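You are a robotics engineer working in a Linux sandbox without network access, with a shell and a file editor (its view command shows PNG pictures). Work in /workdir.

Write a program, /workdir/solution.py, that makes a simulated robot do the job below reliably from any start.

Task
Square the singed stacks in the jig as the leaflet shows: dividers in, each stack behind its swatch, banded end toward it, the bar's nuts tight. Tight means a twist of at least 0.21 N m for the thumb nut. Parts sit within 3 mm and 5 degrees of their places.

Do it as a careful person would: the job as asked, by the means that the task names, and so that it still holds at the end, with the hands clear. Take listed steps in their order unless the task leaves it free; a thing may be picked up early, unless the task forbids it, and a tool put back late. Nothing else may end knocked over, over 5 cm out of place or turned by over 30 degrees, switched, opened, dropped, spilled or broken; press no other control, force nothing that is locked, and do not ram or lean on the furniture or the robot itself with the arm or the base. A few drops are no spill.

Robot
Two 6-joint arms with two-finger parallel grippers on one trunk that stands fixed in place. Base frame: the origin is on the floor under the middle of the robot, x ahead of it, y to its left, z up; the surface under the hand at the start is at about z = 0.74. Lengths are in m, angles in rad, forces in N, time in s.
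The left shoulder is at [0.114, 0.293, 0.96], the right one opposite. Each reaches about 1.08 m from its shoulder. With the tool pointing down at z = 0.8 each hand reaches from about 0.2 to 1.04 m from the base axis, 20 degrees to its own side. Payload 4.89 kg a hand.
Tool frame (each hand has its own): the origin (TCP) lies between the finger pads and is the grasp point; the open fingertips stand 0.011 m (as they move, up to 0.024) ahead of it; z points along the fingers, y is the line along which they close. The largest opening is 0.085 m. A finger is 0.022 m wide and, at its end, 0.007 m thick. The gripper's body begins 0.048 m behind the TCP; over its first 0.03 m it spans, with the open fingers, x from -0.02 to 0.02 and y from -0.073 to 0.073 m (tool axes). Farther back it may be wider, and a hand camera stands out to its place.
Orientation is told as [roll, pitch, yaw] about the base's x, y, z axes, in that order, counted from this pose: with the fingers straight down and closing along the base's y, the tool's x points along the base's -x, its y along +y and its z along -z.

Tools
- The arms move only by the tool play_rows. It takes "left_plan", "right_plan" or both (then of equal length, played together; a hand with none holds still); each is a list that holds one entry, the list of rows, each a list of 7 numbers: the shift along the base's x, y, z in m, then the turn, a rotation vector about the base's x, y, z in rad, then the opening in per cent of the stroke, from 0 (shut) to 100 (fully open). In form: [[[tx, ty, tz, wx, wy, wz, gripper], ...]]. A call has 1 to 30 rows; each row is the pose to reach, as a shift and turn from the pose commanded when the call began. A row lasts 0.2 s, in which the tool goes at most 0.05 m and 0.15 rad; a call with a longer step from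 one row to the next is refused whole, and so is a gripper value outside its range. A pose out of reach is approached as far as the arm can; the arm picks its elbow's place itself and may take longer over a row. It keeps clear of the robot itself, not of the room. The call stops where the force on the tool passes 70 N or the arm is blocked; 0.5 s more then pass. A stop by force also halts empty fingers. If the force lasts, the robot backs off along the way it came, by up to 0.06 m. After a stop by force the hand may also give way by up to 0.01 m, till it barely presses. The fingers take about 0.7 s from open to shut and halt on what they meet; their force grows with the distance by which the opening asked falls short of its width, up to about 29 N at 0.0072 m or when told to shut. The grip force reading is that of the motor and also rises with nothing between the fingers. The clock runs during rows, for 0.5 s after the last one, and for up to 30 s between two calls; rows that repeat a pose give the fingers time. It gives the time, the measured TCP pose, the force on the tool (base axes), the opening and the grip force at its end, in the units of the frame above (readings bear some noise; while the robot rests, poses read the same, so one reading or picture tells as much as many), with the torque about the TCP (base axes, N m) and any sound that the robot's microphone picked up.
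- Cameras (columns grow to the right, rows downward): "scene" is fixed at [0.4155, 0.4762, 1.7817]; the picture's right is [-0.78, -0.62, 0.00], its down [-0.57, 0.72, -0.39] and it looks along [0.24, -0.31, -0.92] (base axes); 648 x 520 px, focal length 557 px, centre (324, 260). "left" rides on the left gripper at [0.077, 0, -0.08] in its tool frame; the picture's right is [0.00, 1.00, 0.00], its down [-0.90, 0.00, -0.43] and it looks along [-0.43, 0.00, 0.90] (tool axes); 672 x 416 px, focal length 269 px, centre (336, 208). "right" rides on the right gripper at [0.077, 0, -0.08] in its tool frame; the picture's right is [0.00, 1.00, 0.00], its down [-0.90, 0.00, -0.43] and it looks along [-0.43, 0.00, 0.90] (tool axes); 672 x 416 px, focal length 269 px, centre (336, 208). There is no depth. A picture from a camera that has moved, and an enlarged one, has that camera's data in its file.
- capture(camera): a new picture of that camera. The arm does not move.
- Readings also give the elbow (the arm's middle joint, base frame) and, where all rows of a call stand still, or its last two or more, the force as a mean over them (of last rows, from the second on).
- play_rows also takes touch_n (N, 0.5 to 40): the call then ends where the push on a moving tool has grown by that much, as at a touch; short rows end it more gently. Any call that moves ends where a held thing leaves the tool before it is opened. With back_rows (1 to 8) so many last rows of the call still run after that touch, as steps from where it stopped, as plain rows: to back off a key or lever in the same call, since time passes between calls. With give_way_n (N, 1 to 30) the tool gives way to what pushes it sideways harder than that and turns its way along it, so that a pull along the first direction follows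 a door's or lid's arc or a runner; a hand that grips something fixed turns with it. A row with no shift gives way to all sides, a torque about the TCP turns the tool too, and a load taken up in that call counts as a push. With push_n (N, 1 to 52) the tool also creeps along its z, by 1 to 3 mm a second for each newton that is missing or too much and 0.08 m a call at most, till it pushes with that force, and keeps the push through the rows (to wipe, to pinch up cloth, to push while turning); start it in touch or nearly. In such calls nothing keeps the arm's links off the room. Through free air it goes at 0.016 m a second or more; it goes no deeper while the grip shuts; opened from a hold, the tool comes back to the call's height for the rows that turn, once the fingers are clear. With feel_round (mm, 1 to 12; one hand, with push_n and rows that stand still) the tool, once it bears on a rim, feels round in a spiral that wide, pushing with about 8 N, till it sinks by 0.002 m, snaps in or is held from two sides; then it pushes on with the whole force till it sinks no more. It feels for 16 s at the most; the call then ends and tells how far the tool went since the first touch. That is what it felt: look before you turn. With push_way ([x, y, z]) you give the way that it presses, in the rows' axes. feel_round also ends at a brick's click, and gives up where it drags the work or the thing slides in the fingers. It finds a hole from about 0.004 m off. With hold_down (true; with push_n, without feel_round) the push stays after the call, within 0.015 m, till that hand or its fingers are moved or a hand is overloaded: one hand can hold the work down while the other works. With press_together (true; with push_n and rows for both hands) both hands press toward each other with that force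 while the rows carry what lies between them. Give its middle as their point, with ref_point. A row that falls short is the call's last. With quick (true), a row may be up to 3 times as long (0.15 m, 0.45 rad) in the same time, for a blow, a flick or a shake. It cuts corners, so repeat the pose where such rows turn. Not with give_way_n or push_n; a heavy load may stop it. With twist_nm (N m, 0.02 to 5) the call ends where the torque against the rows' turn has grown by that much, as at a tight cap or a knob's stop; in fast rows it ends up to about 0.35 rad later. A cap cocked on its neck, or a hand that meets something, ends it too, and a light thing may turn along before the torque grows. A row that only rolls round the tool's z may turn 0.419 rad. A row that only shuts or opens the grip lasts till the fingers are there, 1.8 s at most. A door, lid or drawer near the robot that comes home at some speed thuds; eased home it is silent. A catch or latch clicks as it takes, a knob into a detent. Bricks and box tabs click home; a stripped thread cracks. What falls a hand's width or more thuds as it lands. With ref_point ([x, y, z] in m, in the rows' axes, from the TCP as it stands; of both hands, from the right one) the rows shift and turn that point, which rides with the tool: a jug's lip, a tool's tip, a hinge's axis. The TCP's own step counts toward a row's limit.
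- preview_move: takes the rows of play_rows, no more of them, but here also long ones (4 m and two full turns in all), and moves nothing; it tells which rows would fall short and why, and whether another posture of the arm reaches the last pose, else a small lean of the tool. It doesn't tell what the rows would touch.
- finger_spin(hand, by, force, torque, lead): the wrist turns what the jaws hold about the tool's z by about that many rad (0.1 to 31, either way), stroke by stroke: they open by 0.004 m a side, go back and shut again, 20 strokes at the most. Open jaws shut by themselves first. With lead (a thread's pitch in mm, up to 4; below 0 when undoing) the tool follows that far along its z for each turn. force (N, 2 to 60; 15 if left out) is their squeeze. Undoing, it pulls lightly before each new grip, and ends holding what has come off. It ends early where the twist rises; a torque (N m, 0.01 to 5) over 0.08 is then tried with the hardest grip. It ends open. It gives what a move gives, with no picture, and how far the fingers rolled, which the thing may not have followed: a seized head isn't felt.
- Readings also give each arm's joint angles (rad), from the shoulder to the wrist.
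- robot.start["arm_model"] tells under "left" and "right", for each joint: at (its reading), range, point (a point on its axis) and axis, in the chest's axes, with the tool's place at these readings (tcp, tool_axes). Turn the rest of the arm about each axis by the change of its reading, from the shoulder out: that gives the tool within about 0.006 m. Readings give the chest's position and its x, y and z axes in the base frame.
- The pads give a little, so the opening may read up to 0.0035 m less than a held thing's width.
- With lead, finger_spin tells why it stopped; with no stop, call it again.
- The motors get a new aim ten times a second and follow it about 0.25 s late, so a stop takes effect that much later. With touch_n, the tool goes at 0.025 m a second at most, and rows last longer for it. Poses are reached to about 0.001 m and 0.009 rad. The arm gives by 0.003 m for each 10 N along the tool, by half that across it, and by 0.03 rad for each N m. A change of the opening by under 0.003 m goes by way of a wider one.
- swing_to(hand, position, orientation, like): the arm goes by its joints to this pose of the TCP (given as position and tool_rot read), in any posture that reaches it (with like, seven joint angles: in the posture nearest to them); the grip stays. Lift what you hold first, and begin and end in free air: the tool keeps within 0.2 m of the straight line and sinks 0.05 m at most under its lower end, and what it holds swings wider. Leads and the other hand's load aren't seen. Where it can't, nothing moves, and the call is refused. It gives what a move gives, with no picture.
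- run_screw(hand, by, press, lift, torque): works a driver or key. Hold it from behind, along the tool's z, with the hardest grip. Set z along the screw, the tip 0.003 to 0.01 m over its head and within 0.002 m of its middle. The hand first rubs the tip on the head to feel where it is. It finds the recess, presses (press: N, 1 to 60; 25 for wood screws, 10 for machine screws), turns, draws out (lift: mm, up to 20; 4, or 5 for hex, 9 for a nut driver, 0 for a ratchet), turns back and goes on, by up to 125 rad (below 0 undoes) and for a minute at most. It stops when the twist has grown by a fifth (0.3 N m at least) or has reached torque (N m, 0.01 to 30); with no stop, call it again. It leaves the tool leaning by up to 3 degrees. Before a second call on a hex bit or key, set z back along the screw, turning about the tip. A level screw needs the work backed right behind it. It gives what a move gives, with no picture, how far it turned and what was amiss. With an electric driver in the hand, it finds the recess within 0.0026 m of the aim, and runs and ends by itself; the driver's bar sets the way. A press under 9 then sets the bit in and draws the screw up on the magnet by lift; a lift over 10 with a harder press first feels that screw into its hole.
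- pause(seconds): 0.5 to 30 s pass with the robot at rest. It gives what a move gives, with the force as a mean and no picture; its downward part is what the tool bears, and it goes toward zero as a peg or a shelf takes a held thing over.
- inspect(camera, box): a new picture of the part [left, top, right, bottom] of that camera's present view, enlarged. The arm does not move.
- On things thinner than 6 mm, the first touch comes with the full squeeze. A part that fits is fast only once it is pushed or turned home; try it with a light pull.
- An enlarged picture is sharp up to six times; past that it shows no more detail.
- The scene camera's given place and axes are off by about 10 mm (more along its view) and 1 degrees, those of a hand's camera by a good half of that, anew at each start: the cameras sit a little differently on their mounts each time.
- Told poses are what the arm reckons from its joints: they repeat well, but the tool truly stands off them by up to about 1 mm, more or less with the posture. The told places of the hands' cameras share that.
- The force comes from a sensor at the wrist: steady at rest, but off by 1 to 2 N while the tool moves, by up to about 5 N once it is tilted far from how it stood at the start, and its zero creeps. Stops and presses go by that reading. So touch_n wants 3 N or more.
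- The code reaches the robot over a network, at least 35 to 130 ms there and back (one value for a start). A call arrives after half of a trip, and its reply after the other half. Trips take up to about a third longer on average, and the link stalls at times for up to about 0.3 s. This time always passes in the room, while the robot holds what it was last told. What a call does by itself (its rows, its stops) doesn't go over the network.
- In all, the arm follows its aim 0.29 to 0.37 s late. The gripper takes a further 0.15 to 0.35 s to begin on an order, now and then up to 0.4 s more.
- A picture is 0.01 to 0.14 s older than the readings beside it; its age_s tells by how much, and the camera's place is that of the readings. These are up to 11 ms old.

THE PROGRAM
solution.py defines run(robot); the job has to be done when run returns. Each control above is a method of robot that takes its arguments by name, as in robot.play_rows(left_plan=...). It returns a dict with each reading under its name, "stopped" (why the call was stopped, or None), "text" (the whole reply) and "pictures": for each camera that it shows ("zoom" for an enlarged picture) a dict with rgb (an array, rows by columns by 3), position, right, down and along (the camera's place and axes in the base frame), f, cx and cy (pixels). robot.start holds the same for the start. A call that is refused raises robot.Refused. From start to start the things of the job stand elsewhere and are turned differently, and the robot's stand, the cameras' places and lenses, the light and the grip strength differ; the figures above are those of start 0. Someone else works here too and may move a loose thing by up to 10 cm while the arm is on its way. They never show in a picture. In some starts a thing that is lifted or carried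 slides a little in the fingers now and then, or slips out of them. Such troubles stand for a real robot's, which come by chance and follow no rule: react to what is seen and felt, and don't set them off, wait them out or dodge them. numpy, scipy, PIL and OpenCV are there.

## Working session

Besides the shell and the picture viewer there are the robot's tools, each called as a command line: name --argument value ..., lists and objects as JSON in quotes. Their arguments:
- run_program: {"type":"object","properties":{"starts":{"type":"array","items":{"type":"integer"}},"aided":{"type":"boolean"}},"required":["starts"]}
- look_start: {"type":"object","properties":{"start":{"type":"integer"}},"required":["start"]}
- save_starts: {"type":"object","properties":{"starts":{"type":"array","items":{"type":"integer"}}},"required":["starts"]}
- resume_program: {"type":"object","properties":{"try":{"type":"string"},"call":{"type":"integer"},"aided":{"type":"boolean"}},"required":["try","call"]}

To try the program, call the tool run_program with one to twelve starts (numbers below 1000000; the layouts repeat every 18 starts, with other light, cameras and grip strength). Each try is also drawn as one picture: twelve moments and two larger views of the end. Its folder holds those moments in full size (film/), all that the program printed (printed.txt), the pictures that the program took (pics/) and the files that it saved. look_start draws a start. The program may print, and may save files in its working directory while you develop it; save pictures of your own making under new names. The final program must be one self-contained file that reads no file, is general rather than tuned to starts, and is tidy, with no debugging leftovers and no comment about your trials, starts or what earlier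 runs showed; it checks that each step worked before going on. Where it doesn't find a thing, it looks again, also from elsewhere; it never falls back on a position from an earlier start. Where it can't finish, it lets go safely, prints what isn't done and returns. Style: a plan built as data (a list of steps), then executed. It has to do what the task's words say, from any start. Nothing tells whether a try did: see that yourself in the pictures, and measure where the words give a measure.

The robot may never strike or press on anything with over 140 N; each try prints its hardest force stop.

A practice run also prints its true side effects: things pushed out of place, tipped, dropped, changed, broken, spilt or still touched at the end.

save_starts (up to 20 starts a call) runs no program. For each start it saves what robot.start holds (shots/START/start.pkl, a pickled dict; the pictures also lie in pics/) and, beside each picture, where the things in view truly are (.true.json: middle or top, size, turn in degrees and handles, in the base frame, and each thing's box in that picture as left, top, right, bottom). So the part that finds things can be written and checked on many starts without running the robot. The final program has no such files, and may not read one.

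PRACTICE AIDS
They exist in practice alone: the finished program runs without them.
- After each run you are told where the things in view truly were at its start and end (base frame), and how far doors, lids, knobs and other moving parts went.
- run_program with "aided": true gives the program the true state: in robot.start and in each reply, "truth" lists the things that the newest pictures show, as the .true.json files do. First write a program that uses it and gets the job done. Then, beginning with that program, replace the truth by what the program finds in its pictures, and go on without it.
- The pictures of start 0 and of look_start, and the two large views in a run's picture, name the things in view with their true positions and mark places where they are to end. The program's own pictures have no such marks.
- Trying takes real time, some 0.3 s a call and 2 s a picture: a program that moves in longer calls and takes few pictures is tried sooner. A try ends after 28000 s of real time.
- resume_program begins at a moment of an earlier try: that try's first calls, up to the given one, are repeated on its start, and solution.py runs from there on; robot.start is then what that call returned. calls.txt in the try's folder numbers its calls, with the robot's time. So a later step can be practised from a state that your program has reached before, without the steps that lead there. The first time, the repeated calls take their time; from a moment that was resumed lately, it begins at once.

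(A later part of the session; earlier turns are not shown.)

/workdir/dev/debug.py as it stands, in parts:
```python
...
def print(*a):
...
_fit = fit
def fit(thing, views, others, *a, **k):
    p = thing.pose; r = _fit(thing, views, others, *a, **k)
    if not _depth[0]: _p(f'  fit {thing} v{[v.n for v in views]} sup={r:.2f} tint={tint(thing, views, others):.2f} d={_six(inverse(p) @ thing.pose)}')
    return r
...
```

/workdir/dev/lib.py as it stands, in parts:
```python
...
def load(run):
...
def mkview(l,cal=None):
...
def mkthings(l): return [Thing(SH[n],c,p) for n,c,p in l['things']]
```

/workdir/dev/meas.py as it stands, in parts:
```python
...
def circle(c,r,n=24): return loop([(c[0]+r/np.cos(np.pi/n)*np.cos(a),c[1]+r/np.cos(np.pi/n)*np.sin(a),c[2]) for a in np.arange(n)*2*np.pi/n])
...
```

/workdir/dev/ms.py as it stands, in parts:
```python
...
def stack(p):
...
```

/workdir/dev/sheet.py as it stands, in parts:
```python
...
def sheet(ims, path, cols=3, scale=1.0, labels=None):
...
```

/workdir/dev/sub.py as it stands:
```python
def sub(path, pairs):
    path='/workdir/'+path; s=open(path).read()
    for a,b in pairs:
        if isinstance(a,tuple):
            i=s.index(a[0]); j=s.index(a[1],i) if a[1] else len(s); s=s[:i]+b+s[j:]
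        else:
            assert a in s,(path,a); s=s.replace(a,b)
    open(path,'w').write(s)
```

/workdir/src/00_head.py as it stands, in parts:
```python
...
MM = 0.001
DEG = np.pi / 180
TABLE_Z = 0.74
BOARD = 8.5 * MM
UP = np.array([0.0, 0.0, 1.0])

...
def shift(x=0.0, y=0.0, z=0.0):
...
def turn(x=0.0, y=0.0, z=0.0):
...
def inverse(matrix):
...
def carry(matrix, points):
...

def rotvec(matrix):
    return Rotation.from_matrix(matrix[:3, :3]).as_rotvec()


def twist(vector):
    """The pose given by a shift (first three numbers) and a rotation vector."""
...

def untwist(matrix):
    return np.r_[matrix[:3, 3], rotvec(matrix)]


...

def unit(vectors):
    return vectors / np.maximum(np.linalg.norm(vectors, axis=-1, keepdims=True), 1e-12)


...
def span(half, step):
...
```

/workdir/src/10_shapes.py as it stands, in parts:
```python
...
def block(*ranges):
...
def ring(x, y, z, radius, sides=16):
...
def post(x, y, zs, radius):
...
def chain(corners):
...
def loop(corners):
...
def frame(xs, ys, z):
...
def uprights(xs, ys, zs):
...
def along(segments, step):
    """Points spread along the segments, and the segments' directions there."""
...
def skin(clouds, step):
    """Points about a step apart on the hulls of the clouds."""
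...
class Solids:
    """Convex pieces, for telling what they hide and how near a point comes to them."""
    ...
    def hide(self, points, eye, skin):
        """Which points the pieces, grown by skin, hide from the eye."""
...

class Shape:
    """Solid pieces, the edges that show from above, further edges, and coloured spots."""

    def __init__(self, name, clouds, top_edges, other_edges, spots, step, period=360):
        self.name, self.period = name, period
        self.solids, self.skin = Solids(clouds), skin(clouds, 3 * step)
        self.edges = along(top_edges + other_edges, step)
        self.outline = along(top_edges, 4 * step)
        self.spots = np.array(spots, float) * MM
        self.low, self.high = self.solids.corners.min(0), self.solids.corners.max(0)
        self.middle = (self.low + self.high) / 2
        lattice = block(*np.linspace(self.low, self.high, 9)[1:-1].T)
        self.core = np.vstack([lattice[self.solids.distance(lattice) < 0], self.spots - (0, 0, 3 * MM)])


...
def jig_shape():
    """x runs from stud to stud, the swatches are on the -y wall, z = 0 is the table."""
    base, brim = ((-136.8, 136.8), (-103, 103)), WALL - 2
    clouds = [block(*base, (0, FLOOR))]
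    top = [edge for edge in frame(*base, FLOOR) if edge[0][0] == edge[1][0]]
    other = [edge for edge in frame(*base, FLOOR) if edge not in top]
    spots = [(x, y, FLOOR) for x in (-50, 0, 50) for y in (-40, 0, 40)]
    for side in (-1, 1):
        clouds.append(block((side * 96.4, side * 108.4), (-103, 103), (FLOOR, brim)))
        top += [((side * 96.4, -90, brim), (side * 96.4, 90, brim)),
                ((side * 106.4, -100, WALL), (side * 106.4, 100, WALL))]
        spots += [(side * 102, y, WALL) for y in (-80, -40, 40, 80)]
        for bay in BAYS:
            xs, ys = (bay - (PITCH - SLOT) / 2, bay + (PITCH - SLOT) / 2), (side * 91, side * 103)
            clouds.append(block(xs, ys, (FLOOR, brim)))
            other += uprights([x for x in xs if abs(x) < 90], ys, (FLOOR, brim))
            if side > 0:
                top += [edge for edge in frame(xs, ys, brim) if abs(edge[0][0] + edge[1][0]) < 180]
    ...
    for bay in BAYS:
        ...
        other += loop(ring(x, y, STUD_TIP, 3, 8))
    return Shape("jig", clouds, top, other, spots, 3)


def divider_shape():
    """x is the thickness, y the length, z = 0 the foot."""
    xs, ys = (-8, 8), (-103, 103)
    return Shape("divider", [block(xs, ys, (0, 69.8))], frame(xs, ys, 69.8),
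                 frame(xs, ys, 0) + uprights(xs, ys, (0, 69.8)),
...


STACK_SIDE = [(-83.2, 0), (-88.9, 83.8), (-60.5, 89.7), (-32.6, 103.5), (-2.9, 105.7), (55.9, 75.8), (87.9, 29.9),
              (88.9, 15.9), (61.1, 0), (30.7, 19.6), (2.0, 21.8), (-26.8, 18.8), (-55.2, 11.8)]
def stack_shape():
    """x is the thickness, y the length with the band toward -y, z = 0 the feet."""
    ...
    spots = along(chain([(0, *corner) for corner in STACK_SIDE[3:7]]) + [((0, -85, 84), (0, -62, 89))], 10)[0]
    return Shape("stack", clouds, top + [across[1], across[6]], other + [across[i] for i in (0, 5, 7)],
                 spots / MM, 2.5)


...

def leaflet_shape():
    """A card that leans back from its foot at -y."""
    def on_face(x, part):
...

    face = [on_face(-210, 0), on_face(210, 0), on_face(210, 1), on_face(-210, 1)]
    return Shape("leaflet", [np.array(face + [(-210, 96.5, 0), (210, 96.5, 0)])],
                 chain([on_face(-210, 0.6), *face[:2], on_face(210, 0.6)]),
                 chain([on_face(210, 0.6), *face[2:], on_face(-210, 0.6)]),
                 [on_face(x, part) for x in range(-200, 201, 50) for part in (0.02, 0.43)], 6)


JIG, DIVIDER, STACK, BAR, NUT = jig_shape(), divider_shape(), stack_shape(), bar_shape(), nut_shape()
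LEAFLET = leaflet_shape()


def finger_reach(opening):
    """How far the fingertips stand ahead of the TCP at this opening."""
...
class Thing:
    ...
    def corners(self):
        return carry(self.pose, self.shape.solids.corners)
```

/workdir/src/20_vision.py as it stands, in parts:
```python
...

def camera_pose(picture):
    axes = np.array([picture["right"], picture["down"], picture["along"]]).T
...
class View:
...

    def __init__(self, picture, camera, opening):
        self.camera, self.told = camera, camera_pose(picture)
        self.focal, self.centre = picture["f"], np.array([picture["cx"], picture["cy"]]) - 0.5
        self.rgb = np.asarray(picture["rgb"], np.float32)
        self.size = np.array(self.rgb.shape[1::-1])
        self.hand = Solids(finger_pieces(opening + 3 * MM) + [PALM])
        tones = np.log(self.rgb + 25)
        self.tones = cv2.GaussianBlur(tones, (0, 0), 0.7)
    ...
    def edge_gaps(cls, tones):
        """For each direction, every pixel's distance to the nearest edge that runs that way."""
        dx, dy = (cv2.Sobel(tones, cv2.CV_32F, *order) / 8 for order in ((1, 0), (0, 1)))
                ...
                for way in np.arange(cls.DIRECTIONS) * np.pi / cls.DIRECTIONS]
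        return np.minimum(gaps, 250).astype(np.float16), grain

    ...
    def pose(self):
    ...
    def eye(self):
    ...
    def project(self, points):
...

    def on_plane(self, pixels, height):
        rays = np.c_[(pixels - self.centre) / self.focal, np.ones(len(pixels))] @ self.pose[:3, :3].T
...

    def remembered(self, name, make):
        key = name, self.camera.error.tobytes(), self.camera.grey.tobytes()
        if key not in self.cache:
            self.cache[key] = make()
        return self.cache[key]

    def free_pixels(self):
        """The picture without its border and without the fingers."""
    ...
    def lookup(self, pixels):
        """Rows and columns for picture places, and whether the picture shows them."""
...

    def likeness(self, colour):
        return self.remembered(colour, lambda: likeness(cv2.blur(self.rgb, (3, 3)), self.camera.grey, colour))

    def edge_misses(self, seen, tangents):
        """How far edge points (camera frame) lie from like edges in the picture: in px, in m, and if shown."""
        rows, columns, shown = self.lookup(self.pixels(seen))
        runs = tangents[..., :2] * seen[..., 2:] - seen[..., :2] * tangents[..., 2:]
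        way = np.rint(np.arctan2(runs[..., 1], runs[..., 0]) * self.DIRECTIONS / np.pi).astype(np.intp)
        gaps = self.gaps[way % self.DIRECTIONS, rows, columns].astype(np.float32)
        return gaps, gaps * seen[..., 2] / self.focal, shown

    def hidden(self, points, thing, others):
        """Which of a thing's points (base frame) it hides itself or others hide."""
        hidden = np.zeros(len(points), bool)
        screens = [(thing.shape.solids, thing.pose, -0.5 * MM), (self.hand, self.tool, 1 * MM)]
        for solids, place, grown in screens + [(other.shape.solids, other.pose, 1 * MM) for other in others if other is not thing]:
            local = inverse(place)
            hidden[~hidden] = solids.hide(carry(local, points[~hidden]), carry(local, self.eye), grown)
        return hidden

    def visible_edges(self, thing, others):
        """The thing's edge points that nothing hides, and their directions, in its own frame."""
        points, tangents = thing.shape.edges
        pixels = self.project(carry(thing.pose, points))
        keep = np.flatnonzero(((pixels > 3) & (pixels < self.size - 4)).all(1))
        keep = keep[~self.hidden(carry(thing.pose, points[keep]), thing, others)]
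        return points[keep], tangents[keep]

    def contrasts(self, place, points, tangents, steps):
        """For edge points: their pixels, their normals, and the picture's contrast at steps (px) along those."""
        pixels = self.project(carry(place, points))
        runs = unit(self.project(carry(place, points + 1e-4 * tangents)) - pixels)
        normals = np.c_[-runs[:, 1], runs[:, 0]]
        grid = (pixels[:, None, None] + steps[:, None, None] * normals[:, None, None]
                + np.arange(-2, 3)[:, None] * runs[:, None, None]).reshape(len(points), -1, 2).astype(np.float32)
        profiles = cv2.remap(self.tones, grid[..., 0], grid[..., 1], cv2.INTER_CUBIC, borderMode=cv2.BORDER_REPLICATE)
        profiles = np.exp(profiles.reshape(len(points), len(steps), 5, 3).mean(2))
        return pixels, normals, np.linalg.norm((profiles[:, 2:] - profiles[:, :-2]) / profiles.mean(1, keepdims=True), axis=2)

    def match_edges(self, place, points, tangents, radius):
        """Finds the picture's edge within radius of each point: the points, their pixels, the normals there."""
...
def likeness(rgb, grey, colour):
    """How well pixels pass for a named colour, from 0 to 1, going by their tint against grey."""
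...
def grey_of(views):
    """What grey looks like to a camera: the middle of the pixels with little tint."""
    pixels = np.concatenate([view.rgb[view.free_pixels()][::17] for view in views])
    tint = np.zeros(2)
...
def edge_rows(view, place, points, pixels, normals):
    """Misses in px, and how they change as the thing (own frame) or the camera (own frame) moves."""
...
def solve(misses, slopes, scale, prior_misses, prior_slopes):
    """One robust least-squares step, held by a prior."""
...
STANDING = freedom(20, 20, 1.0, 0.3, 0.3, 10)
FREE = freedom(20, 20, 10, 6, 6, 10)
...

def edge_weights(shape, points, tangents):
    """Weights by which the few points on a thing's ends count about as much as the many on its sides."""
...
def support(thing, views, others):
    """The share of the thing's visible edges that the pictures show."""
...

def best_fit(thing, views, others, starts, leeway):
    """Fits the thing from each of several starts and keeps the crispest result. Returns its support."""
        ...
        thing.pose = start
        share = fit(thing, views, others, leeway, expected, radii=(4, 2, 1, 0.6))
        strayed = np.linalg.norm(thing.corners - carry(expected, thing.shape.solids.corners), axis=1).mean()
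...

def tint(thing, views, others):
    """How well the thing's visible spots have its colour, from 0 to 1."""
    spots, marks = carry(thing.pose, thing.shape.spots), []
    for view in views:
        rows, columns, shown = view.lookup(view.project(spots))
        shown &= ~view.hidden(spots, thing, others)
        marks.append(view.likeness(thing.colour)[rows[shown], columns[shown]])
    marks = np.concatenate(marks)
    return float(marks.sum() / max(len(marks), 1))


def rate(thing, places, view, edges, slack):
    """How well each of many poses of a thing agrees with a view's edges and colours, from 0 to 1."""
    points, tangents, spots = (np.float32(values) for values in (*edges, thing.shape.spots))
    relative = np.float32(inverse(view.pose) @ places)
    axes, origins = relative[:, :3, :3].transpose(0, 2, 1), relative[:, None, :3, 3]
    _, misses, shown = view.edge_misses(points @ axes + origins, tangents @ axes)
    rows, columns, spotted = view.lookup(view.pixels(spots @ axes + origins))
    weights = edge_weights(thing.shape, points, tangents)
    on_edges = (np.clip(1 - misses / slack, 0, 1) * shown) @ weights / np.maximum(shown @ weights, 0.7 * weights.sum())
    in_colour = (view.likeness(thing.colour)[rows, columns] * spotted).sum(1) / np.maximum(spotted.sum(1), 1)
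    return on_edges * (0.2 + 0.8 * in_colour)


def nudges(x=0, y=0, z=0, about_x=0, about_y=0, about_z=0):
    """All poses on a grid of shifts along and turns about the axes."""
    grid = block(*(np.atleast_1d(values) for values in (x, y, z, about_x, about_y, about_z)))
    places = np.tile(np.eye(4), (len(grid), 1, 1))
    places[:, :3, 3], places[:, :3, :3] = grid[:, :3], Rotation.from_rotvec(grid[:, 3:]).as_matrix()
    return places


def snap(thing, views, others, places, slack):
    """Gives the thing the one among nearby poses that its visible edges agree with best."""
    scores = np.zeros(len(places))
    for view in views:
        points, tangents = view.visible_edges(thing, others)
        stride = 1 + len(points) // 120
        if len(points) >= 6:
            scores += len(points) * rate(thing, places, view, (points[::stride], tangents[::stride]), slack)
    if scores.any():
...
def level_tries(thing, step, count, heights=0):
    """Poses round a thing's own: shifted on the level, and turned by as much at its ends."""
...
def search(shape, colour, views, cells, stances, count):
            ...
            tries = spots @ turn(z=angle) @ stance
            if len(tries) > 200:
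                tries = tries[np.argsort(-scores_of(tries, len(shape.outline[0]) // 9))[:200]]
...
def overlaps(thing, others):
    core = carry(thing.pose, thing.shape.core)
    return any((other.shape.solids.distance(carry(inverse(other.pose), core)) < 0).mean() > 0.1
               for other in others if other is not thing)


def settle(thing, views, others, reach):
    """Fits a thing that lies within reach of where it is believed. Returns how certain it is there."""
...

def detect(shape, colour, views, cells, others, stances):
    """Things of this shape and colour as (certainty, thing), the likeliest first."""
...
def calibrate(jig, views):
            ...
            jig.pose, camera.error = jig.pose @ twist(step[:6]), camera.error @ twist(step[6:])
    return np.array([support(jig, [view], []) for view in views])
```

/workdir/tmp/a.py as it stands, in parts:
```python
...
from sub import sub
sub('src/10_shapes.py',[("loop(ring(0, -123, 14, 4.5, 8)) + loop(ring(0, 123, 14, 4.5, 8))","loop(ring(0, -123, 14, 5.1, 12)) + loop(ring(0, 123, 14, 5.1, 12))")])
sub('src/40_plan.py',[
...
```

View /workdir/start0/pics/000_scene.png

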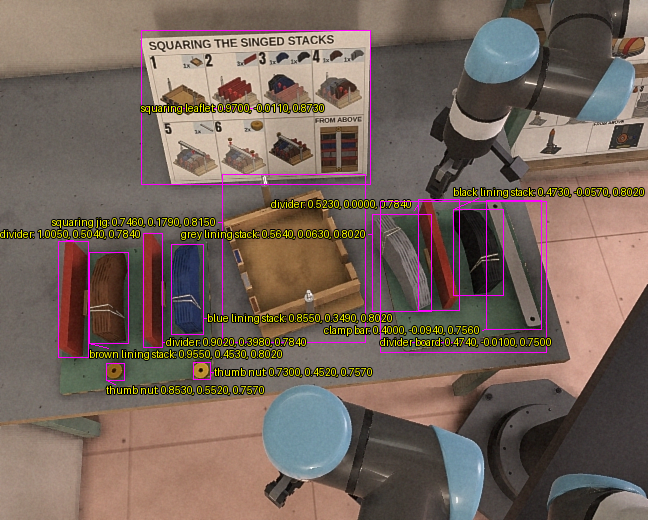

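```bash
cd /workdir && python3 dev/brief.py 016_start30 016_start31 016_start32 016_start34 016_start39 014_start24 014_start23 014_start19 | cut -c1-200; ls runs/016_start30 runs/014_start24 runs/014_start24/film
```

```text
##### 016_start30
0@0 
1@24 red divider c2.2 y=8 z=43 L=-20 cam=0.9 | BF => [-0.2 0.4 0.9 -0. -0.1 0.1] 
2@42 red divider c2.3 y=-48 z=33 L=0 cam=-1.0 | BF | 0.98[ 0.1 -0.1 0.5 -0.2 -0. -0.1] => [ 0.7 -1.5 -0.6 -0.6 -0.7 -0.3] 
3@62 red divider c2.2 y=8 z=48 L=-20 cam=0.9 | BF => [ 0. 1.7 0.3 -0.1 0.1 0.1] 
4@80 blue stack c1.0 y=-6 z=78 L=0 cam=-1.0 | 0.94[ 0.9 -0.7 0.5 -0.5 0.3 -0.1] => [-1. 0. 1. -0.1 0.2 -0.4] 
5@97 black stack c3.0 y=-24 z=72 L=0 cam=-1.0  LEFT  ** black stack the arm was stopped on its way: stopped in row 16 (left hand): the held thing left the tool; the commande
##### 016_start31
0@0 
1@24 red divider c2.2 y=8 z=43 L=-20 cam=0.9 | 0.95[-0.3 0. 0.1 -0.1 -0.3 0.2] => [-0.3 0.2 0.8 -0.1 -0.3 -0.1] 
2@42 red divider c2.7 y=-62 z=33 L=-10 cam=-1.0 | 0.97[ 0.6 -0.4 1.2 -0.3 0. 0. ] | 0.97[-0. 0. 0. 0.1 0. -0. ] => [-0.4 -0.4 0.3 -0.2 0.2 -0. ] 
3@62 red divider c2.0 y=14 z=43 L=-20 cam=0.9 | 0.95[-0.5 2. -2.9 1.8 -0.1 -0. ] | 0.95[-0. 0. -0. 0. -0. -0.] => [-0.1 -0. 0.2 -0.2 -0.1 -0. ] 
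4@82 blue stack c1.0 y=-6 z=78 L=0 cam=-1.0 | 0.88[ 0.4 0.1 -0.6 0.1 0.1 -0.2] => [ 0.1 0.1 0.7 -0.1 0.4 0.1] 
5@99 black stack c2.5 y=-22 z=77 L=10 cam=1.0 | 0.86[-0.5 -0.2 0.2 -0.2 -0.1 0.1] => [-0.1 0.2 1.2 -0.1 0.1 0.2] 
6@117 brown stack c2.0 y=-22 z=77 L=10 cam=1.0 | 0.90[ 0.2 -0. -0.1 -0. -0.4 -0.5] | 0.85[ 0.3 0. 0. 0. -0.2 0. ] => [-0.6 -0.4 1.1 -0.7 0.3 0.1] 
7@136 grey stack c2.8 y=-6 z=73 L=0 cam=-1.0 | 0.80[0.3 0.5 0.2 0.2 0.2 0.1] => [-2.1 -0. 0.6 0.1 0.2 -0.1] 
8@154 steel bar c6.4 y=42 z=2 L=0 cam=1.0 | 1.00[-0.6 1. -0.1 0.5 -0. -0.1] | 0.98[-0. 0. -0.1 0. -0. -0. ] => [-0.3 -0.3 -1.2 -0.1 0. -0.3] 
9@173 brass nut c0.2 y=0 z=4 L=0 cam=0.0  ** first thumb nut the brass nut is not in the fingers as it should be
##### 016_start32
0@0 
1@24 red divider c7.6 y=61 z=50 L=-70 cam=-0.3 | 0.97[-0.4 0.2 0.6 0.1 0.1 0. ] => [ 0.6 -0.7 0.4 0.1 -0.4 0.1] 
2@41 red divider c2.7 y=-62 z=33 L=-10 cam=-1.0 | 0.86[-0.4 -1.6 -3.1 -2.2 0.1 0.1] | 0.96[-0.1 -0.4 -1.2 -2. -0. -0. ] | 0.95[-0. -0.2 -0.2 -0.2 0. -0. ] => [ 0.3 1. -1.2 0.2 -0.5 -0.1] 
3@62 red divider c2.1 y=22 z=38 L=-10 cam=1.0 | 0.97[ 0.3 0.2 -0.2 0.3 -0. 0. ] => [ 0.3 -0.7 0.3 -0.2 -0.2 0.2] 
4@80 blue stack c1.1 y=-6 z=78 L=0 cam=-1.0 | 0.92[-0.3 0.2 -0.3 0.2 0.1 0.1] => [-1.1 -0.4 0.8 -0. 0.5 0. ] 
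5@97 black stack c2.7 y=-38 z=75 L=-10 cam=-1.0 | 0.98[-0.3 -0.5 0.2 -0.5 -0. -0.1] => [ 0.5 0.5 1.2 0.2 -0.1 0. ] 
6@114 brown stack c2.7 y=-12 z=79 L=30 cam=0.9  LEFT  ** brown stack the arm was stopped on its way: stopped in row 10 (left hand): the held thing left the tool; the commande
##### 016_start34
0@0 
1@24 red divider c3.7 y=24 z=39 L=-30 cam=0.9 | 0.90[-0. 1. -0.1 0.2 0.2 -0.2] => [ 0.1 -0.6 0.6 0. 0. 0. ] 
2@42 red divider c3.2 y=-44 z=43 L=-10 cam=-1.0 | 0.86[-0.4 0.4 -0.2 0.6 -0. 0.2] => [ 0.1 -0.5 -0.7 0.1 -0.4 -0.2] 
3@60 red divider c2.2 y=8 z=48 L=-20 cam=0.9 | 0.96[ 0.1 0.3 0. 0.1 0.1 -0. ] => [-0.2 -0.2 0.4 0.2 0.1 -0.2] 
4@78 blue stack c1.0 y=-6 z=78 L=0 cam=-1.0 | 0.85[-0.1 -0.3 -0.5 -0.2 -0.1 0.1] => [0.7 0.7 1.1 0.1 0.2 0.3] 
5@95 black stack c2.5 y=-22 z=77 L=10 cam=-1.0 | 0.90[ 0.2 -0.3 1. 0.2 -0.2 0.1] => [ 1. -0.4 1.4 0.1 -0.3 -0.2] 
6@112 brown stack c2.6 y=-14 z=83 L=20 cam=-0.9 | 0.88[-0.1 -0.2 -0.3 -0.3 -0.1 0.1] => [ 1. 1.1 0.9 0.1 -0.4 -0.3] 
7@129 grey stack c1.5 y=-6 z=73 L=0 cam=-1.0 | 0.90[-0.2 -0.3 -0.3 -0.2 -0. -0. ] => [ 0.6 0.1 1. -0. 0.1 -0.4] 
8@148 steel bar c6.8 y=40 z=4 L=-10 cam=1.0 | 0.95[ 0.1 -0.4 -0.2 -0.5 0. 0. ] | 0.95[ 0. 0. 0. -0.1 0. 0. ] => [-0.5 1.1 0.3 -0. -0.3 -0. ] 
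9@167 brass nut c0.7 y=0 z=4 L=0 cam=0.0  ** first thumb nut the fingers met something on their way to the brass nut
##### 016_start39
0@0 
1@24 red divider c3.2 y=32 z=43 L=-20 cam=0.9 | 0.92[-0.2 -0.7 -0.5 -0.2 0.2 -0.2] => [ 0.4 -0.4 0.8 -0.1 -0.1 0. ] 
2@42 red divider c2.4 y=-36 z=38 L=0 cam=-1.0 | 0.93[-0.2 -0.3 -0.1 -0.2 -0.1 -0.1] => [ 0.2 1.5 -1.6 1.2 -0.2 -0.1] 
3@60 red divider c2.2 y=8 z=48 L=-20 cam=0.9 | 0.80[-0. -1.1 -0.2 0.1 0. -0.1] => [ 0.1 -0.5 0.1 -0.1 0.1 0.1] 
4@78 blue stack c1.0 y=-6 z=78 L=0 cam=-1.0 | 0.94[-0. -0.6 -0.2 -0.2 -0. -0.1] => [-0.8 -0.5 0.8 0.1 0.4 -0.1] 
5@95 black stack c2.5 y=-22 z=77 L=10 cam=-1.0 | 0.92[ 0.1 -0. 0.1 0. -0.1 -0.1] => [ 0.7 0.3 1. 0. -0.3 -0.1] 
6@112 brown stack c2.0 y=-22 z=77 L=10 cam=1.0 | 0.90[ 0.3 0.4 -0.4 -0.2 -0.1 -0. ] => [-1.1 0.2 0.8 -0.1 0.3 -0. ] 
7@130 grey stack c2.8 y=-6 z=73 L=0 cam=-1.0 | 0.81[-0.2 0. -0.1 -0. 0.1 0.2] => [-0.6 0.3 0.7 0.1 -0. -0.1] 
8@148 steel bar c6.8 y=40 z=4 L=-10 cam=1.0 | 0.99[ 0. -0.3 0.1 0.2 -0. -0.2] => [-0. -0.3 -0.3 -0.1 -0.3 -0.2] 
9@165 brass nut c0.2 y=0 z=4 L=0 cam=0.0 | 0.90[ 0. 0.1 0.1 -0. -0. -0. ] => [-0. -0.1 0.5 -0.3 0.1 0. ] 
10@185 brass nut c0.7 y=0 z=4 L=0 cam=0.0  ** second thumb nut the fingers met something on their way to the brass nut
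##### 014_start24
0@0 
1@24 red divider c1.8 y=32 z=43 L=-20 cam=0.9 | 0.87[ 0.6 -0.2 -0.8 0.2 0.3 0. ] => [ 0.3 0.5 0.7 -0.1 -0.1 0.1] 
2@42 red divider c1.9 y=-18 z=52 L=0 cam=-1.0 | BF | 0.97[-0. -0.2 -0.1 -0.1 -0. 0. ] => [-0. 1.6 -0.9 1. -0.4 -0. ] 
3@62 red divider c1.3 y=8 z=53 L=-20 cam=0.9 | 0.89[ 0.7 0.7 -0.1 0.2 0.1 -0.2] => [-0.5 -0.5 0.5 -0. 0.1 0. ] 
4@80 blue stack c0.5 y=-6 z=78 L=0 cam=-1.0  LEFT  ** blue stack the arm was stopped on its way: stopped in row 14 (left hand): the held thing left the tool; the commanded
##### 014_start23
0@0 
1@24 red divider c2.7 y=46 z=40 L=-40 cam=0.8 | 0.96[ 0. 0.1 0.4 0.1 0. -0. ] => [ 0. -0.1 0.8 0.1 0. -0.1] 
2@42 red divider c2.0 y=14 z=58 L=-20 cam=0.9 | 0.91[-0. 0.2 0.2 0. 0.1 -0.1] => [ 0.1 -0.8 0.5 -0.1 0.1 0.1] 
3@59 red divider c1.3 y=8 z=48 L=-20 cam=0.9 | 0.93[ 0.3 -0.5 0.2 -0.2 -0.1 -0. ] => [-0.3 -0.3 0.2 -0.2 0.2 -0.2] 
4@76 blue stack c0.5 y=-6 z=78 L=0 cam=-1.0 | 0.85[-0.3 0.5 -0.3 0.4 0.1 0.1] => [-1. -0.5 0.6 0.1 0.4 0.2] 
5@93 black stack c1.9 y=-20 z=78 L=20 cam=-0.9 | 0.91[-0.4 0.5 -0.6 0. 0.1 -0.1] => [-0.4 0.4 1.1 0.1 -0. -0.1] 
6@110 brown stack c1.4 y=-20 z=78 L=20 cam=-0.9  LEFT  ** brown stack the arm was stopped on its way: stopped in row 12 (left hand): the held thing left the tool; the commande
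##### 014_start19
0@0 
1@24 red divider c2.2 y=30 z=39 L=-30 cam=0.9 | 0.91[-0.6 -0.4 -0.4 0.2 -0.2 0.1] => [ 0.3 -0.7 0.6 -0.2 -0.2 -0.1] 
2@42 red divider c2.0 y=14 z=58 L=-20 cam=0.9 | 0.87[-0.3 1.7 -3.1 1.5 0. 0.2] | 0.92[-0.4 0.4 -1.8 0.6 -0. -0.2]  LEFT  ** second divider the red divider is not in the fingers as it should be
runs/014_start24:
calls.txt
film
film.png
log.pkl
log.txt
pics
printed.txt
solution.py
states.pkl

runs/014_start24/film:
00_0s.png
01_12s.png
02_39s.png
03_62s.png
04_104s.png
05_117s.png
06_131s.png
07_148s.png
08_164s.png
09_194s.png
10_220s.png
11_236s.png

runs/016_start30:
calls.txt
film
film.png
log.pkl
log.txt
pics
printed.txt
solution.py
states.pkl
```

```bash
cd /workdir && cat > tmp/mos.py <<'E'
import sys; sys.path.insert(0,'/workdir/dev')
exec(open('/workdir/dev/lib.py').read())
ims=[]
for run in sys.argv[1:]:
    L=load(run); cal=L[12]; views=[mkview(l,cal) for l in L[:5]]; T=mkthings(cal)
    xs=np.arange(1.3,0.1,-0.004); ys=np.arange(0.95,-0.55,-0.004)
    P=np.stack(np.meshgrid(xs,ys,[T[0].pose[2,3]],indexing='ij'),-1).reshape(-1,3)
    acc=[]
    for v in views:
        r,c,s=v.lookup(v.project(P)); a=v.rgb[r,c].astype(float); a[~s]=np.nan; acc.append(a)
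    im=np.nan_to_num(np.nanmedian(acc,0)).reshape(len(xs),len(ys),3).astype(np.uint8).copy()
    for R in (0.5,0.85): cv2.circle(im,(int((0.95-0.42)/0.004),int((1.3-0.06)/0.004)),int(R/0.004),(255,255,0),1)
    ims.append(im)
sheet(ims,'/workdir/tmp/a.png',cols=3,labels=sys.argv[1:])
E
python3 tmp/mos.py 016_start25 016_start27 016_start28 016_start30 016_start31 016_start32 016_start33 016_start34 016_start39 2>&1 | grep -v Warn | tail -3; grep -h "fing" runs/016_start25/log.txt | cut -c1-420 | head -4
```

```text
  im=np.nan_to_num(np.nanmedian(acc,0)).reshape(len(xs),len(ys),3).astype(np.uint8).copy()
   [181] t=546 fing l [] {'hand': 'left', 'by': 31, 'lead': 1.25, 'torque': 0.3} p=[675.9 262.2 906.9] w=44.4 F=[-0.1  0.6 -0.2] T=[-9. -4.  1.]  {'fingers rolled': 18.151, 'strokes': 7}
   [182] t=611 fing l [] {'hand': 'left', 'by': 31, 'lead': 1.25, 'torque': 0.3} p=[676.2 261.6 903.5] w=44.4 F=[-0.9  0.4  0.4] T=[ -6. -13.   1.]  {'fingers rolled': 15.708, 'strokes': 6}
   [183] t=648 fing l [] {'hand': 'left', 'by': 31, 'lead': 1.25, 'torque': 0.3} p=[676.1 261.7 903. ] w=44.4 F=[0.3 0.5 0.7] T=[-3.  4.  3.] the twist at the wrist rose to the torque asked for {'fingers rolled': 3.962, 'strokes': 4}
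   [201] t=753 fing l [] {'hand': 'left', 'by': 31, 'lead': 1.25, 'torque': 0.3} p=[855.2  93.5 903.9] w=44.1 F=[-0.6  0.8  0.5] T=[-12. -11.   3.]  {'fingers rolled': 18.326, 'strokes': 7}
```

View /workdir/tmp/a.png

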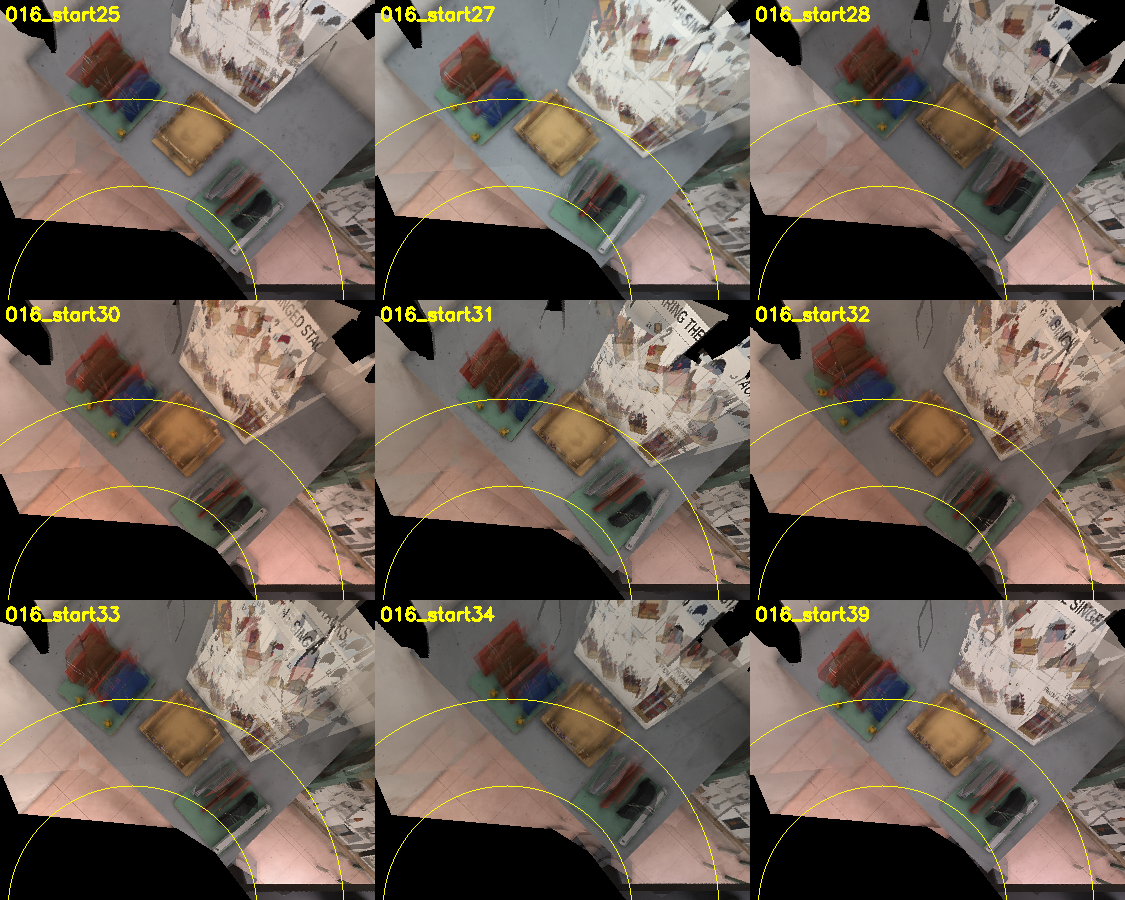

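```bash
cd /workdir && cat > tmp/nov.py <<'E'
import sys; sys.path.insert(0,'/workdir/dev')
exec(open('/workdir/dev/lib.py').read())
ims=[]
for run,k in (('016_start32',1),('016_start30',2)):
    L=load(run); n=len(L); a=mkview(L[k]); b=mkview(L[n-8+k]); print(untwist(inverse(a.told)@b.told)*1e3, a.rgb.shape, mkview(L[6]).rgb.shape)
    d=np.abs(cv2.GaussianBlur(a.tones-b.tones,(0,0),1)).max(2); print(np.percentile(d,[25,50,75,90]),a.grain)
    ims+=[np.uint8(b.rgb),np.uint8(np.clip(d/0.15,0,1)*255)[...,None].repeat(3,2)]
sheet(ims,'/workdir/tmp/a.png',cols=2,scale=0.8)
E
python3 tmp/nov.py
```

```text
[-0.9  -0.28  0.42 -1.45  1.09 -8.33] (416, 672, 3) (416, 672, 3)
[0.05 0.06 0.08 0.42] 0.0033086941111832857
[ 0.03  0.53  0.36 -0.43  1.04  3.62] (416, 672, 3) (416, 672, 3)
[0.06 0.07 0.1  0.42] 0.007358402479439974
```

View /workdir/tmp/a.png

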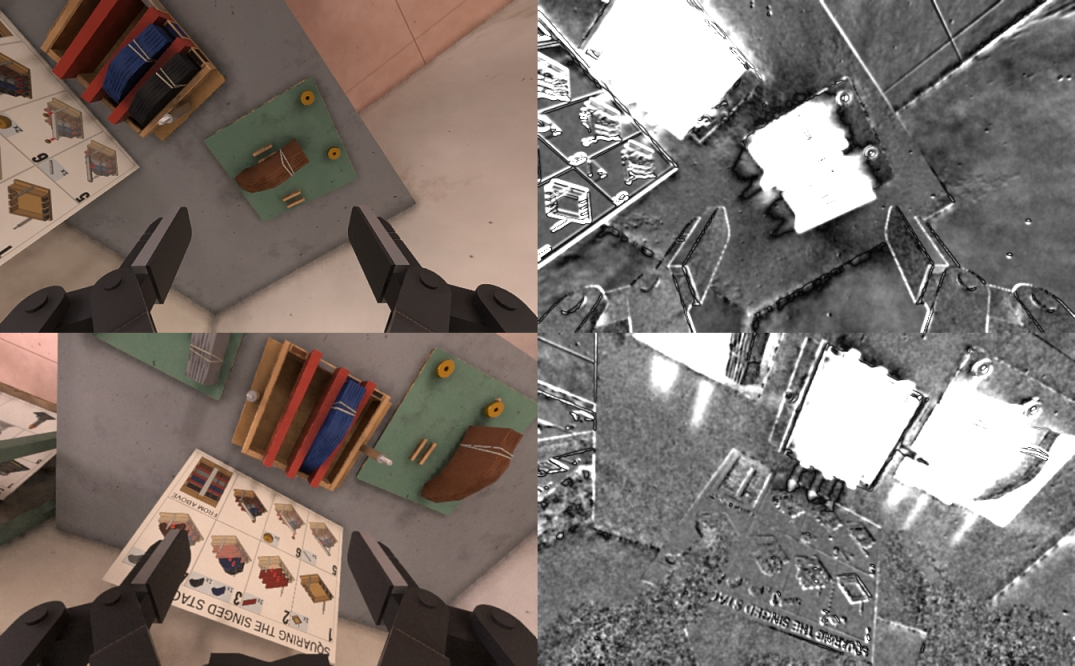

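```bash
cd /workdir && mkdir -p bak && cp -r src bak/src_016 && cp dev/debug.py bak/debug_016.py && cat > tmp/e1.py <<'E'
import sys; sys.path.insert(0,'/workdir/dev')
from sub import sub
sub('src/00_head.py',[
("BOARD = 8.5 * MM\n","BOARD, GUIDES = 8.5 * MM, 20.5 * MM\n"),
('''def unit(vectors):''','''def upright(matrix):
    return matrix[2, 2] > np.cos(3 * DEG)


def unit(vectors):'''),
('''def untwist(matrix):''','''def twists(vectors):
    places = np.tile(np.eye(4), (len(vectors), 1, 1))
    places[:, :3, 3], places[:, :3, :3] = vectors[:, :3], Rotation.from_rotvec(vectors[:, 3:]).as_matrix()
    return places


def about(point, motions):
    """The motions, made about this point instead of the origin."""
    return shift(*point) @ motions @ shift(*-np.asarray(point))


def untwist(matrix):'''),
('''def rotvec(matrix):''','''def carry_each(matrices, points):
    """The points as each of many poses carries them."""
    return points @ matrices[:, :3, :3].transpose(0, 2, 1) + matrices[:, None, :3, 3]


def rotvec(matrix):'''),
])
sub('src/10_shapes.py',[
(('class Shape:','        self.outline ='),'''class Shape:
    """Solid pieces, coloured spots, and edges: those on top, those at the sides, and those that show once it has tipped."""

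    def __init__(self, name, clouds, spots, top_edges, side_edges, under_edges=(), step=3.0, period=360):
        self.name, self.period = name, period
        self.solids, self.skin = Solids(clouds), skin(clouds, 3 * step)
        self.edges = along(top_edges + side_edges, step)
        self.all_edges = along([*top_edges, *side_edges, *under_edges], step)
'''),
('Shape("jig", clouds, top, other, spots, 3)','Shape("jig", clouds, spots, top, other)'),
(('    return Shape("divider"','STACK_SIDE'),'''    return Shape("divider", [block(xs, ys, (0, 69.8))], [(0, y, 69.8) for y in range(-96, 97, 16)], frame(xs, ys, 69.8),
                 frame(xs, ys, 0) + uprights(xs, ys, (0, 69.8)), step=2.5, period=180)


'''),
(('    return Shape("stack"','def leaflet_shape'),'''    return Shape("stack", clouds, spots / MM, top + [across[1], across[6]], other + [across[i] for i in (0, 5, 7)],
                 [across[8]], step=2.5)


def bar_shape():
    """x is the width, y the length, z = 0 the underside."""
    def face(z):
        return ([((x, -131, z), (x, 131, z)) for x in (-13.95, 13.95)] + [((-9, y, z), (9, y, z)) for y in (-136.85, 136.85)]
                + loop(ring(0, -123, z, 5.1, 12)) + loop(ring(0, 123, z, 5.1, 12)))

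    return Shape("bar", [block((-14, 14), (-137, 137), (0, 14))], [(0, y, 14) for y in range(-110, 111, 20)],
                 face(14), [], face(0), period=180)


def nut_shape():
    def face(z):
        return loop(ring(0, 0, z, 14, 24)) + loop(ring(0, 0, z, 4.3, 10))

    return Shape("nut", [post(0, 0, (0, 16.5), 14.5)], ring(0, 0, 16.5, 9, 8), face(16.5), [], face(0), period=1)


'''),
(('    return Shape("leaflet"','def finger_reach'),'''    return Shape("leaflet", [np.array(face + [(-210, 96.5, 0), (210, 96.5, 0)])],
                 [on_face(x, part) for x in range(-200, 201, 50) for part in (0.02, 0.43)],
                 chain([on_face(-210, 0.6), *face[:2], on_face(210, 0.6)]),
                 chain([on_face(210, 0.6), *face[2:], on_face(-210, 0.6)]), step=6)


JIG, DIVIDER, STACK, BAR, NUT = jig_shape(), divider_shape(), stack_shape(), bar_shape(), nut_shape()
LEAFLET = leaflet_shape()


'''),
('''        return carry(self.pose, self.shape.solids.corners)
''','''        return carry(self.pose, self.shape.solids.corners)

    def distance_from(self, place):
        """How far its farthest corner is from where it would be at another pose."""
        return np.linalg.norm(self.corners - carry(place, self.shape.solids.corners), axis=1).max()
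'''),
])
sub('src/20_vision.py',[
('''    def __init__(self, picture, camera, opening):
        self.camera, self.told = camera, camera_pose(picture)''','''    def __init__(self, picture, camera, opening):
        self.camera, self.told, self.earlier = camera, camera_pose(picture), None'''),
('np.asarray(picture["rgb"], np.float32)','np.asarray(picture["rgb"], np.uint8)'),
('tones = np.log(self.rgb + 25)','tones = np.log(self.rgb + np.float32(25))'),
('every pixel\'s distance to the nearest edge that runs that way.','every pixel\'s distance, in quarter pixels, to the nearest edge that runs that way.'),
('np.minimum(gaps, 250).astype(np.float16), grain','np.uint8(np.minimum(gaps, 63) * 4 + 0.5), grain'),
(('    def remembered','    def free_pixels'),'''    def remembered(self, name, make):
        state = self.camera.error.tobytes(), self.camera.grey.tobytes()
        if self.cache.get(name, [None])[0] != state:
            self.cache[name] = state, make()
        return self.cache[name][1]

'''),
(('    def on_plane','    def remembered'),''),
(('    def likeness(self, colour)','    def hidden'),'''    def likeness(self, colour):
        return self.remembered(colour, lambda: likeness(cv2.blur(np.float32(self.rgb), (3, 3)), self.camera.grey, colour))

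    def novelty(self):
        """How much each pixel differs from the earlier picture from this place, from 0 to 1."""
        if self.earlier is None:
            return np.float32(0.7)
        change = cv2.GaussianBlur(self.tones - np.log(self.earlier + np.float32(25)), (0, 0), 1.5)
        change = np.abs(change - np.median(change)).max(2)
        return np.clip(cv2.dilate(change, np.ones((5, 5))) / 0.15, 0, 1)

    def depths(self, things):
        """For each pixel, how far along the view the nearest of the things is."""
        depths = np.full(self.rgb.shape[:2], 9, np.float32)
        for thing in things:
            relative = inverse(self.pose) @ thing.pose
            for cloud, planes in zip(thing.shape.solids.clouds, thing.shape.solids.planes @ inverse(relative)):
                outline = cv2.convexHull(np.int32(self.pixels(carry(relative, cloud)) + 0.5))
                rows, columns = np.nonzero(cv2.fillConvexPoly(np.zeros(depths.shape, np.uint8), outline, 1))
                rays = np.c_[(np.c_[columns, rows] - self.centre) / self.focal, np.ones(len(rows))]
                front = planes[planes[:, 3] > 0]
                entries = (front[:, 3] / np.maximum(-rays @ front[:, :3].T, 1e-6)).max(1, initial=0)
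                depths[rows, columns] = np.minimum(depths[rows, columns], entries)
        return depths

    def spot(self, seen, depths=None):
        """Rows and columns for points in the camera's frame, and whether they show in front of the depths."""
        rows, columns, shown = self.lookup(self.pixels(seen))
        return rows, columns, shown if depths is None else shown & (seen[..., 2] < depths[rows, columns] + 8 * MM)

    def edge_misses(self, seen, tangents, depths=None):
        """How far edge points (camera frame) lie from like edges in the picture: in px, in m, and if shown."""
        rows, columns, shown = self.spot(seen, depths)
        runs = tangents[..., :2] * seen[..., 2:] - seen[..., :2] * tangents[..., 2:]
        way = np.rint(np.arctan2(runs[..., 1], runs[..., 0]) * self.DIRECTIONS / np.pi).astype(np.intp)
        gaps = self.gaps[way % self.DIRECTIONS, rows, columns] * np.float32(0.25)
        return gaps, gaps * seen[..., 2] / self.focal, shown

'''),
(('    def hidden','    def contrasts'),'''    def hidden(self, points, things, own=None):
        """Which points the fingers or the things hide. own is the thing whose points they are."""
        hidden = np.zeros(len(points), bool)
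        screens = [(thing.shape.solids, thing.pose, -0.5 * MM if thing is own else MM) for thing in things]
        for solids, place, grown in screens + [(self.hand, self.tool, MM)]:
            local = inverse(place)
            hidden[~hidden] = solids.hide(carry(local, points[~hidden]), carry(local, self.eye), grown)
        return hidden

    def visible_edges(self, thing, others):
        """The thing's edge points that nothing hides, and their directions, in its own frame."""
        points, tangents = thing.shape.edges if thing.pose[2, 2] > 0.9 else thing.shape.all_edges
        pixels = self.project(carry(thing.pose, points))
        keep = np.flatnonzero(((pixels > 3) & (pixels < self.size - 4)).all(1))
        keep = keep[~self.hidden(carry(thing.pose, points[keep]), [thing, *without(others, thing)], thing)]
        return points[keep], tangents[keep]

'''),
('def camera_pose(picture):','''def without(things, *left_out):
    return [thing for thing in things if thing not in left_out]


def camera_pose(picture):'''),
('np.concatenate([view.rgb[view.free_pixels()][::17] for view in views])','np.concatenate([view.rgb[view.free_pixels()][::17] for view in views]).astype(float)'),
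(('def fit(','def edge_weights'),'''def fit(thing, views, others, leeway=STANDING, expected=None, radii=(3, 1.6, 0.9), axes=pose()):
    """Moves the thing's pose onto the edges in the views. Returns the share of its edges that they show.

    The leeway counts from the expected pose, in axes that ride with the thing.
    """
    expected = thing.pose if expected is None else expected
    back = inverse(axes)
    to_axes = np.block([[back[:3, :3], np.cross(back[:3, 3], back[:3, :3].T).T], [np.zeros((3, 3)), back[:3, :3]]])
    for radius in radii:
        visible = [(view, *view.visible_edges(thing, others)) for view in views]
        visible = [entry for entry in visible if len(entry[1]) >= 6]
        if not visible:
            return 0.0
        for _ in range(2):
            matches = [(view, view.match_edges(thing.pose, *edges, radius * MM)) for view, *edges in visible]
            for _ in range(3):
                misses, slopes, _ = map(np.concatenate, zip(*(edge_rows(view, thing.pose, *match) for view, match in matches)))
                strayed = untwist(inverse(expected @ axes) @ thing.pose @ axes)
                step = solve(misses, slopes, 0.2 + 0.4 * radius, -strayed / leeway, to_axes / leeway[:, None])
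                thing.pose = thing.pose @ twist(step)
    return support(thing, views, others)


'''),
('def best_fit(thing, views, others, starts, leeway):','def best_fit(thing, views, others, starts, leeway, axes=pose()):'),
('radii=(4, 2, 1, 0.6))','(4, 2, 1, 0.6), axes)'),
(('def tint(','def snap('),'''def tint(thing, views, others):
    """How well what shows of the thing's top, or of its whole body, has its colour, from 0 to 1."""
    def share(points, screens):
        marks = []
        for view in views:
            rows, columns, shown = view.lookup(view.project(points))
            shown[shown] = ~view.hidden(points[shown], screens, thing)
            marks.append(view.likeness(thing.colour)[rows[shown], columns[shown]])
        marks = np.concatenate(marks)
        return float(marks.sum() / max(len(marks), 0.3 * len(points)))

    others = without(others, thing)
    return max(share(carry(thing.pose, thing.shape.spots), [thing, *others]),
               share(carry(thing.pose, thing.shape.core[::3]), others))


def certainty(thing, views, others):
    return support(thing, views, others) * tint(thing, views, others)


def in_batches(function, places):
    return np.concatenate([function(places[first:first + 400]) for first in range(0, len(places), 400)])


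def rate(thing, places, view, edges, slack):
    """How well each of many poses of a thing agrees with a view's edges and colours, from 0 to 1."""
    def rate_batch(relative):
        _, misses, shown = view.edge_misses(carry_each(relative, points), tangents @ relative[:, :3, :3].transpose(0, 2, 1))
        rows, columns, spotted = view.spot(carry_each(relative, spots))
        on_edges = (np.clip(1 - misses / slack, 0, 1) * shown) @ weights / np.maximum(shown @ weights, 0.7 * weights.sum())
        in_colour = (view.likeness(thing.colour)[rows, columns] * spotted).sum(1) / np.maximum(spotted.sum(1), 1)
        return on_edges * (0.2 + 0.8 * in_colour)

    points, tangents, spots = (np.float32(values) for values in (*edges, thing.shape.spots))
    weights = edge_weights(thing.shape, points, tangents)
    return in_batches(rate_batch, np.float32(inverse(view.pose) @ places))


def nudges(x=0, y=0, z=0, about_x=0, about_y=0, about_z=0):
    """All poses on a grid of shifts along and turns about the axes."""
    return twists(block(*(np.atleast_1d(values) for values in (x, y, z, about_x, about_y, about_z))))


'''),
('''            if len(tries) > 200:''','''            if len(tries) > 200:'''),
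('''.mean() > 0.1
               for other in others if other is not thing)''','''.mean() > 0.1
               for other in without(others, thing))'''),
(('def settle(','def detect('),'''def fit_freely(thing, views, others):
    """Fits a thing at any tilt, and levels it if it then nearly stands. Returns how certain it is there."""
    if thing.shape.period < 360 and thing.pose[2, 2] < 0:
        thing.pose = thing.pose @ about(thing.shape.middle, turn(x=np.pi))
    fit(thing, views, others, FREE, axes=shift(*thing.shape.middle))
    tilt = np.cross(thing.pose[:3, 2], UP)
    if thing.pose[2, 2] > np.cos((12 if thing.shape is NUT else 1.7) * DEG):
        thing.pose = about(thing.middle, turn(*tilt)) @ thing.pose
        fit(thing, views, others, STANDING, radii=(0.9,))
    return certainty(thing, views, others)


def settle(thing, views, others, reach):
    """Fits a thing that stands within reach of where it is believed. Returns how certain it is there."""
    snap(thing, views, others, level_tries(thing, reach / 3, 3), reach / 1.5)
    snap(thing, views, others, level_tries(thing, reach / 8, 2, span(4 * MM, 4 * MM)), 3 * MM)
    return fit_freely(thing, views, others)


'''),
('''    return np.array([support(jig, [view], []) for view in views])''','''    return np.array([support(jig, [view], []) for view in views])

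'''),
])
E
python3 tmp/e1.py && tail -5 src/20_vision.py | cat -A | tail -4 | cut -c1-80
```

```text
            jig.pose, camera.error = jig.pose @ twist(step[:6]), camera.error @ 
    return np.array([support(jig, [view], []) for view in views])$
$
$
```

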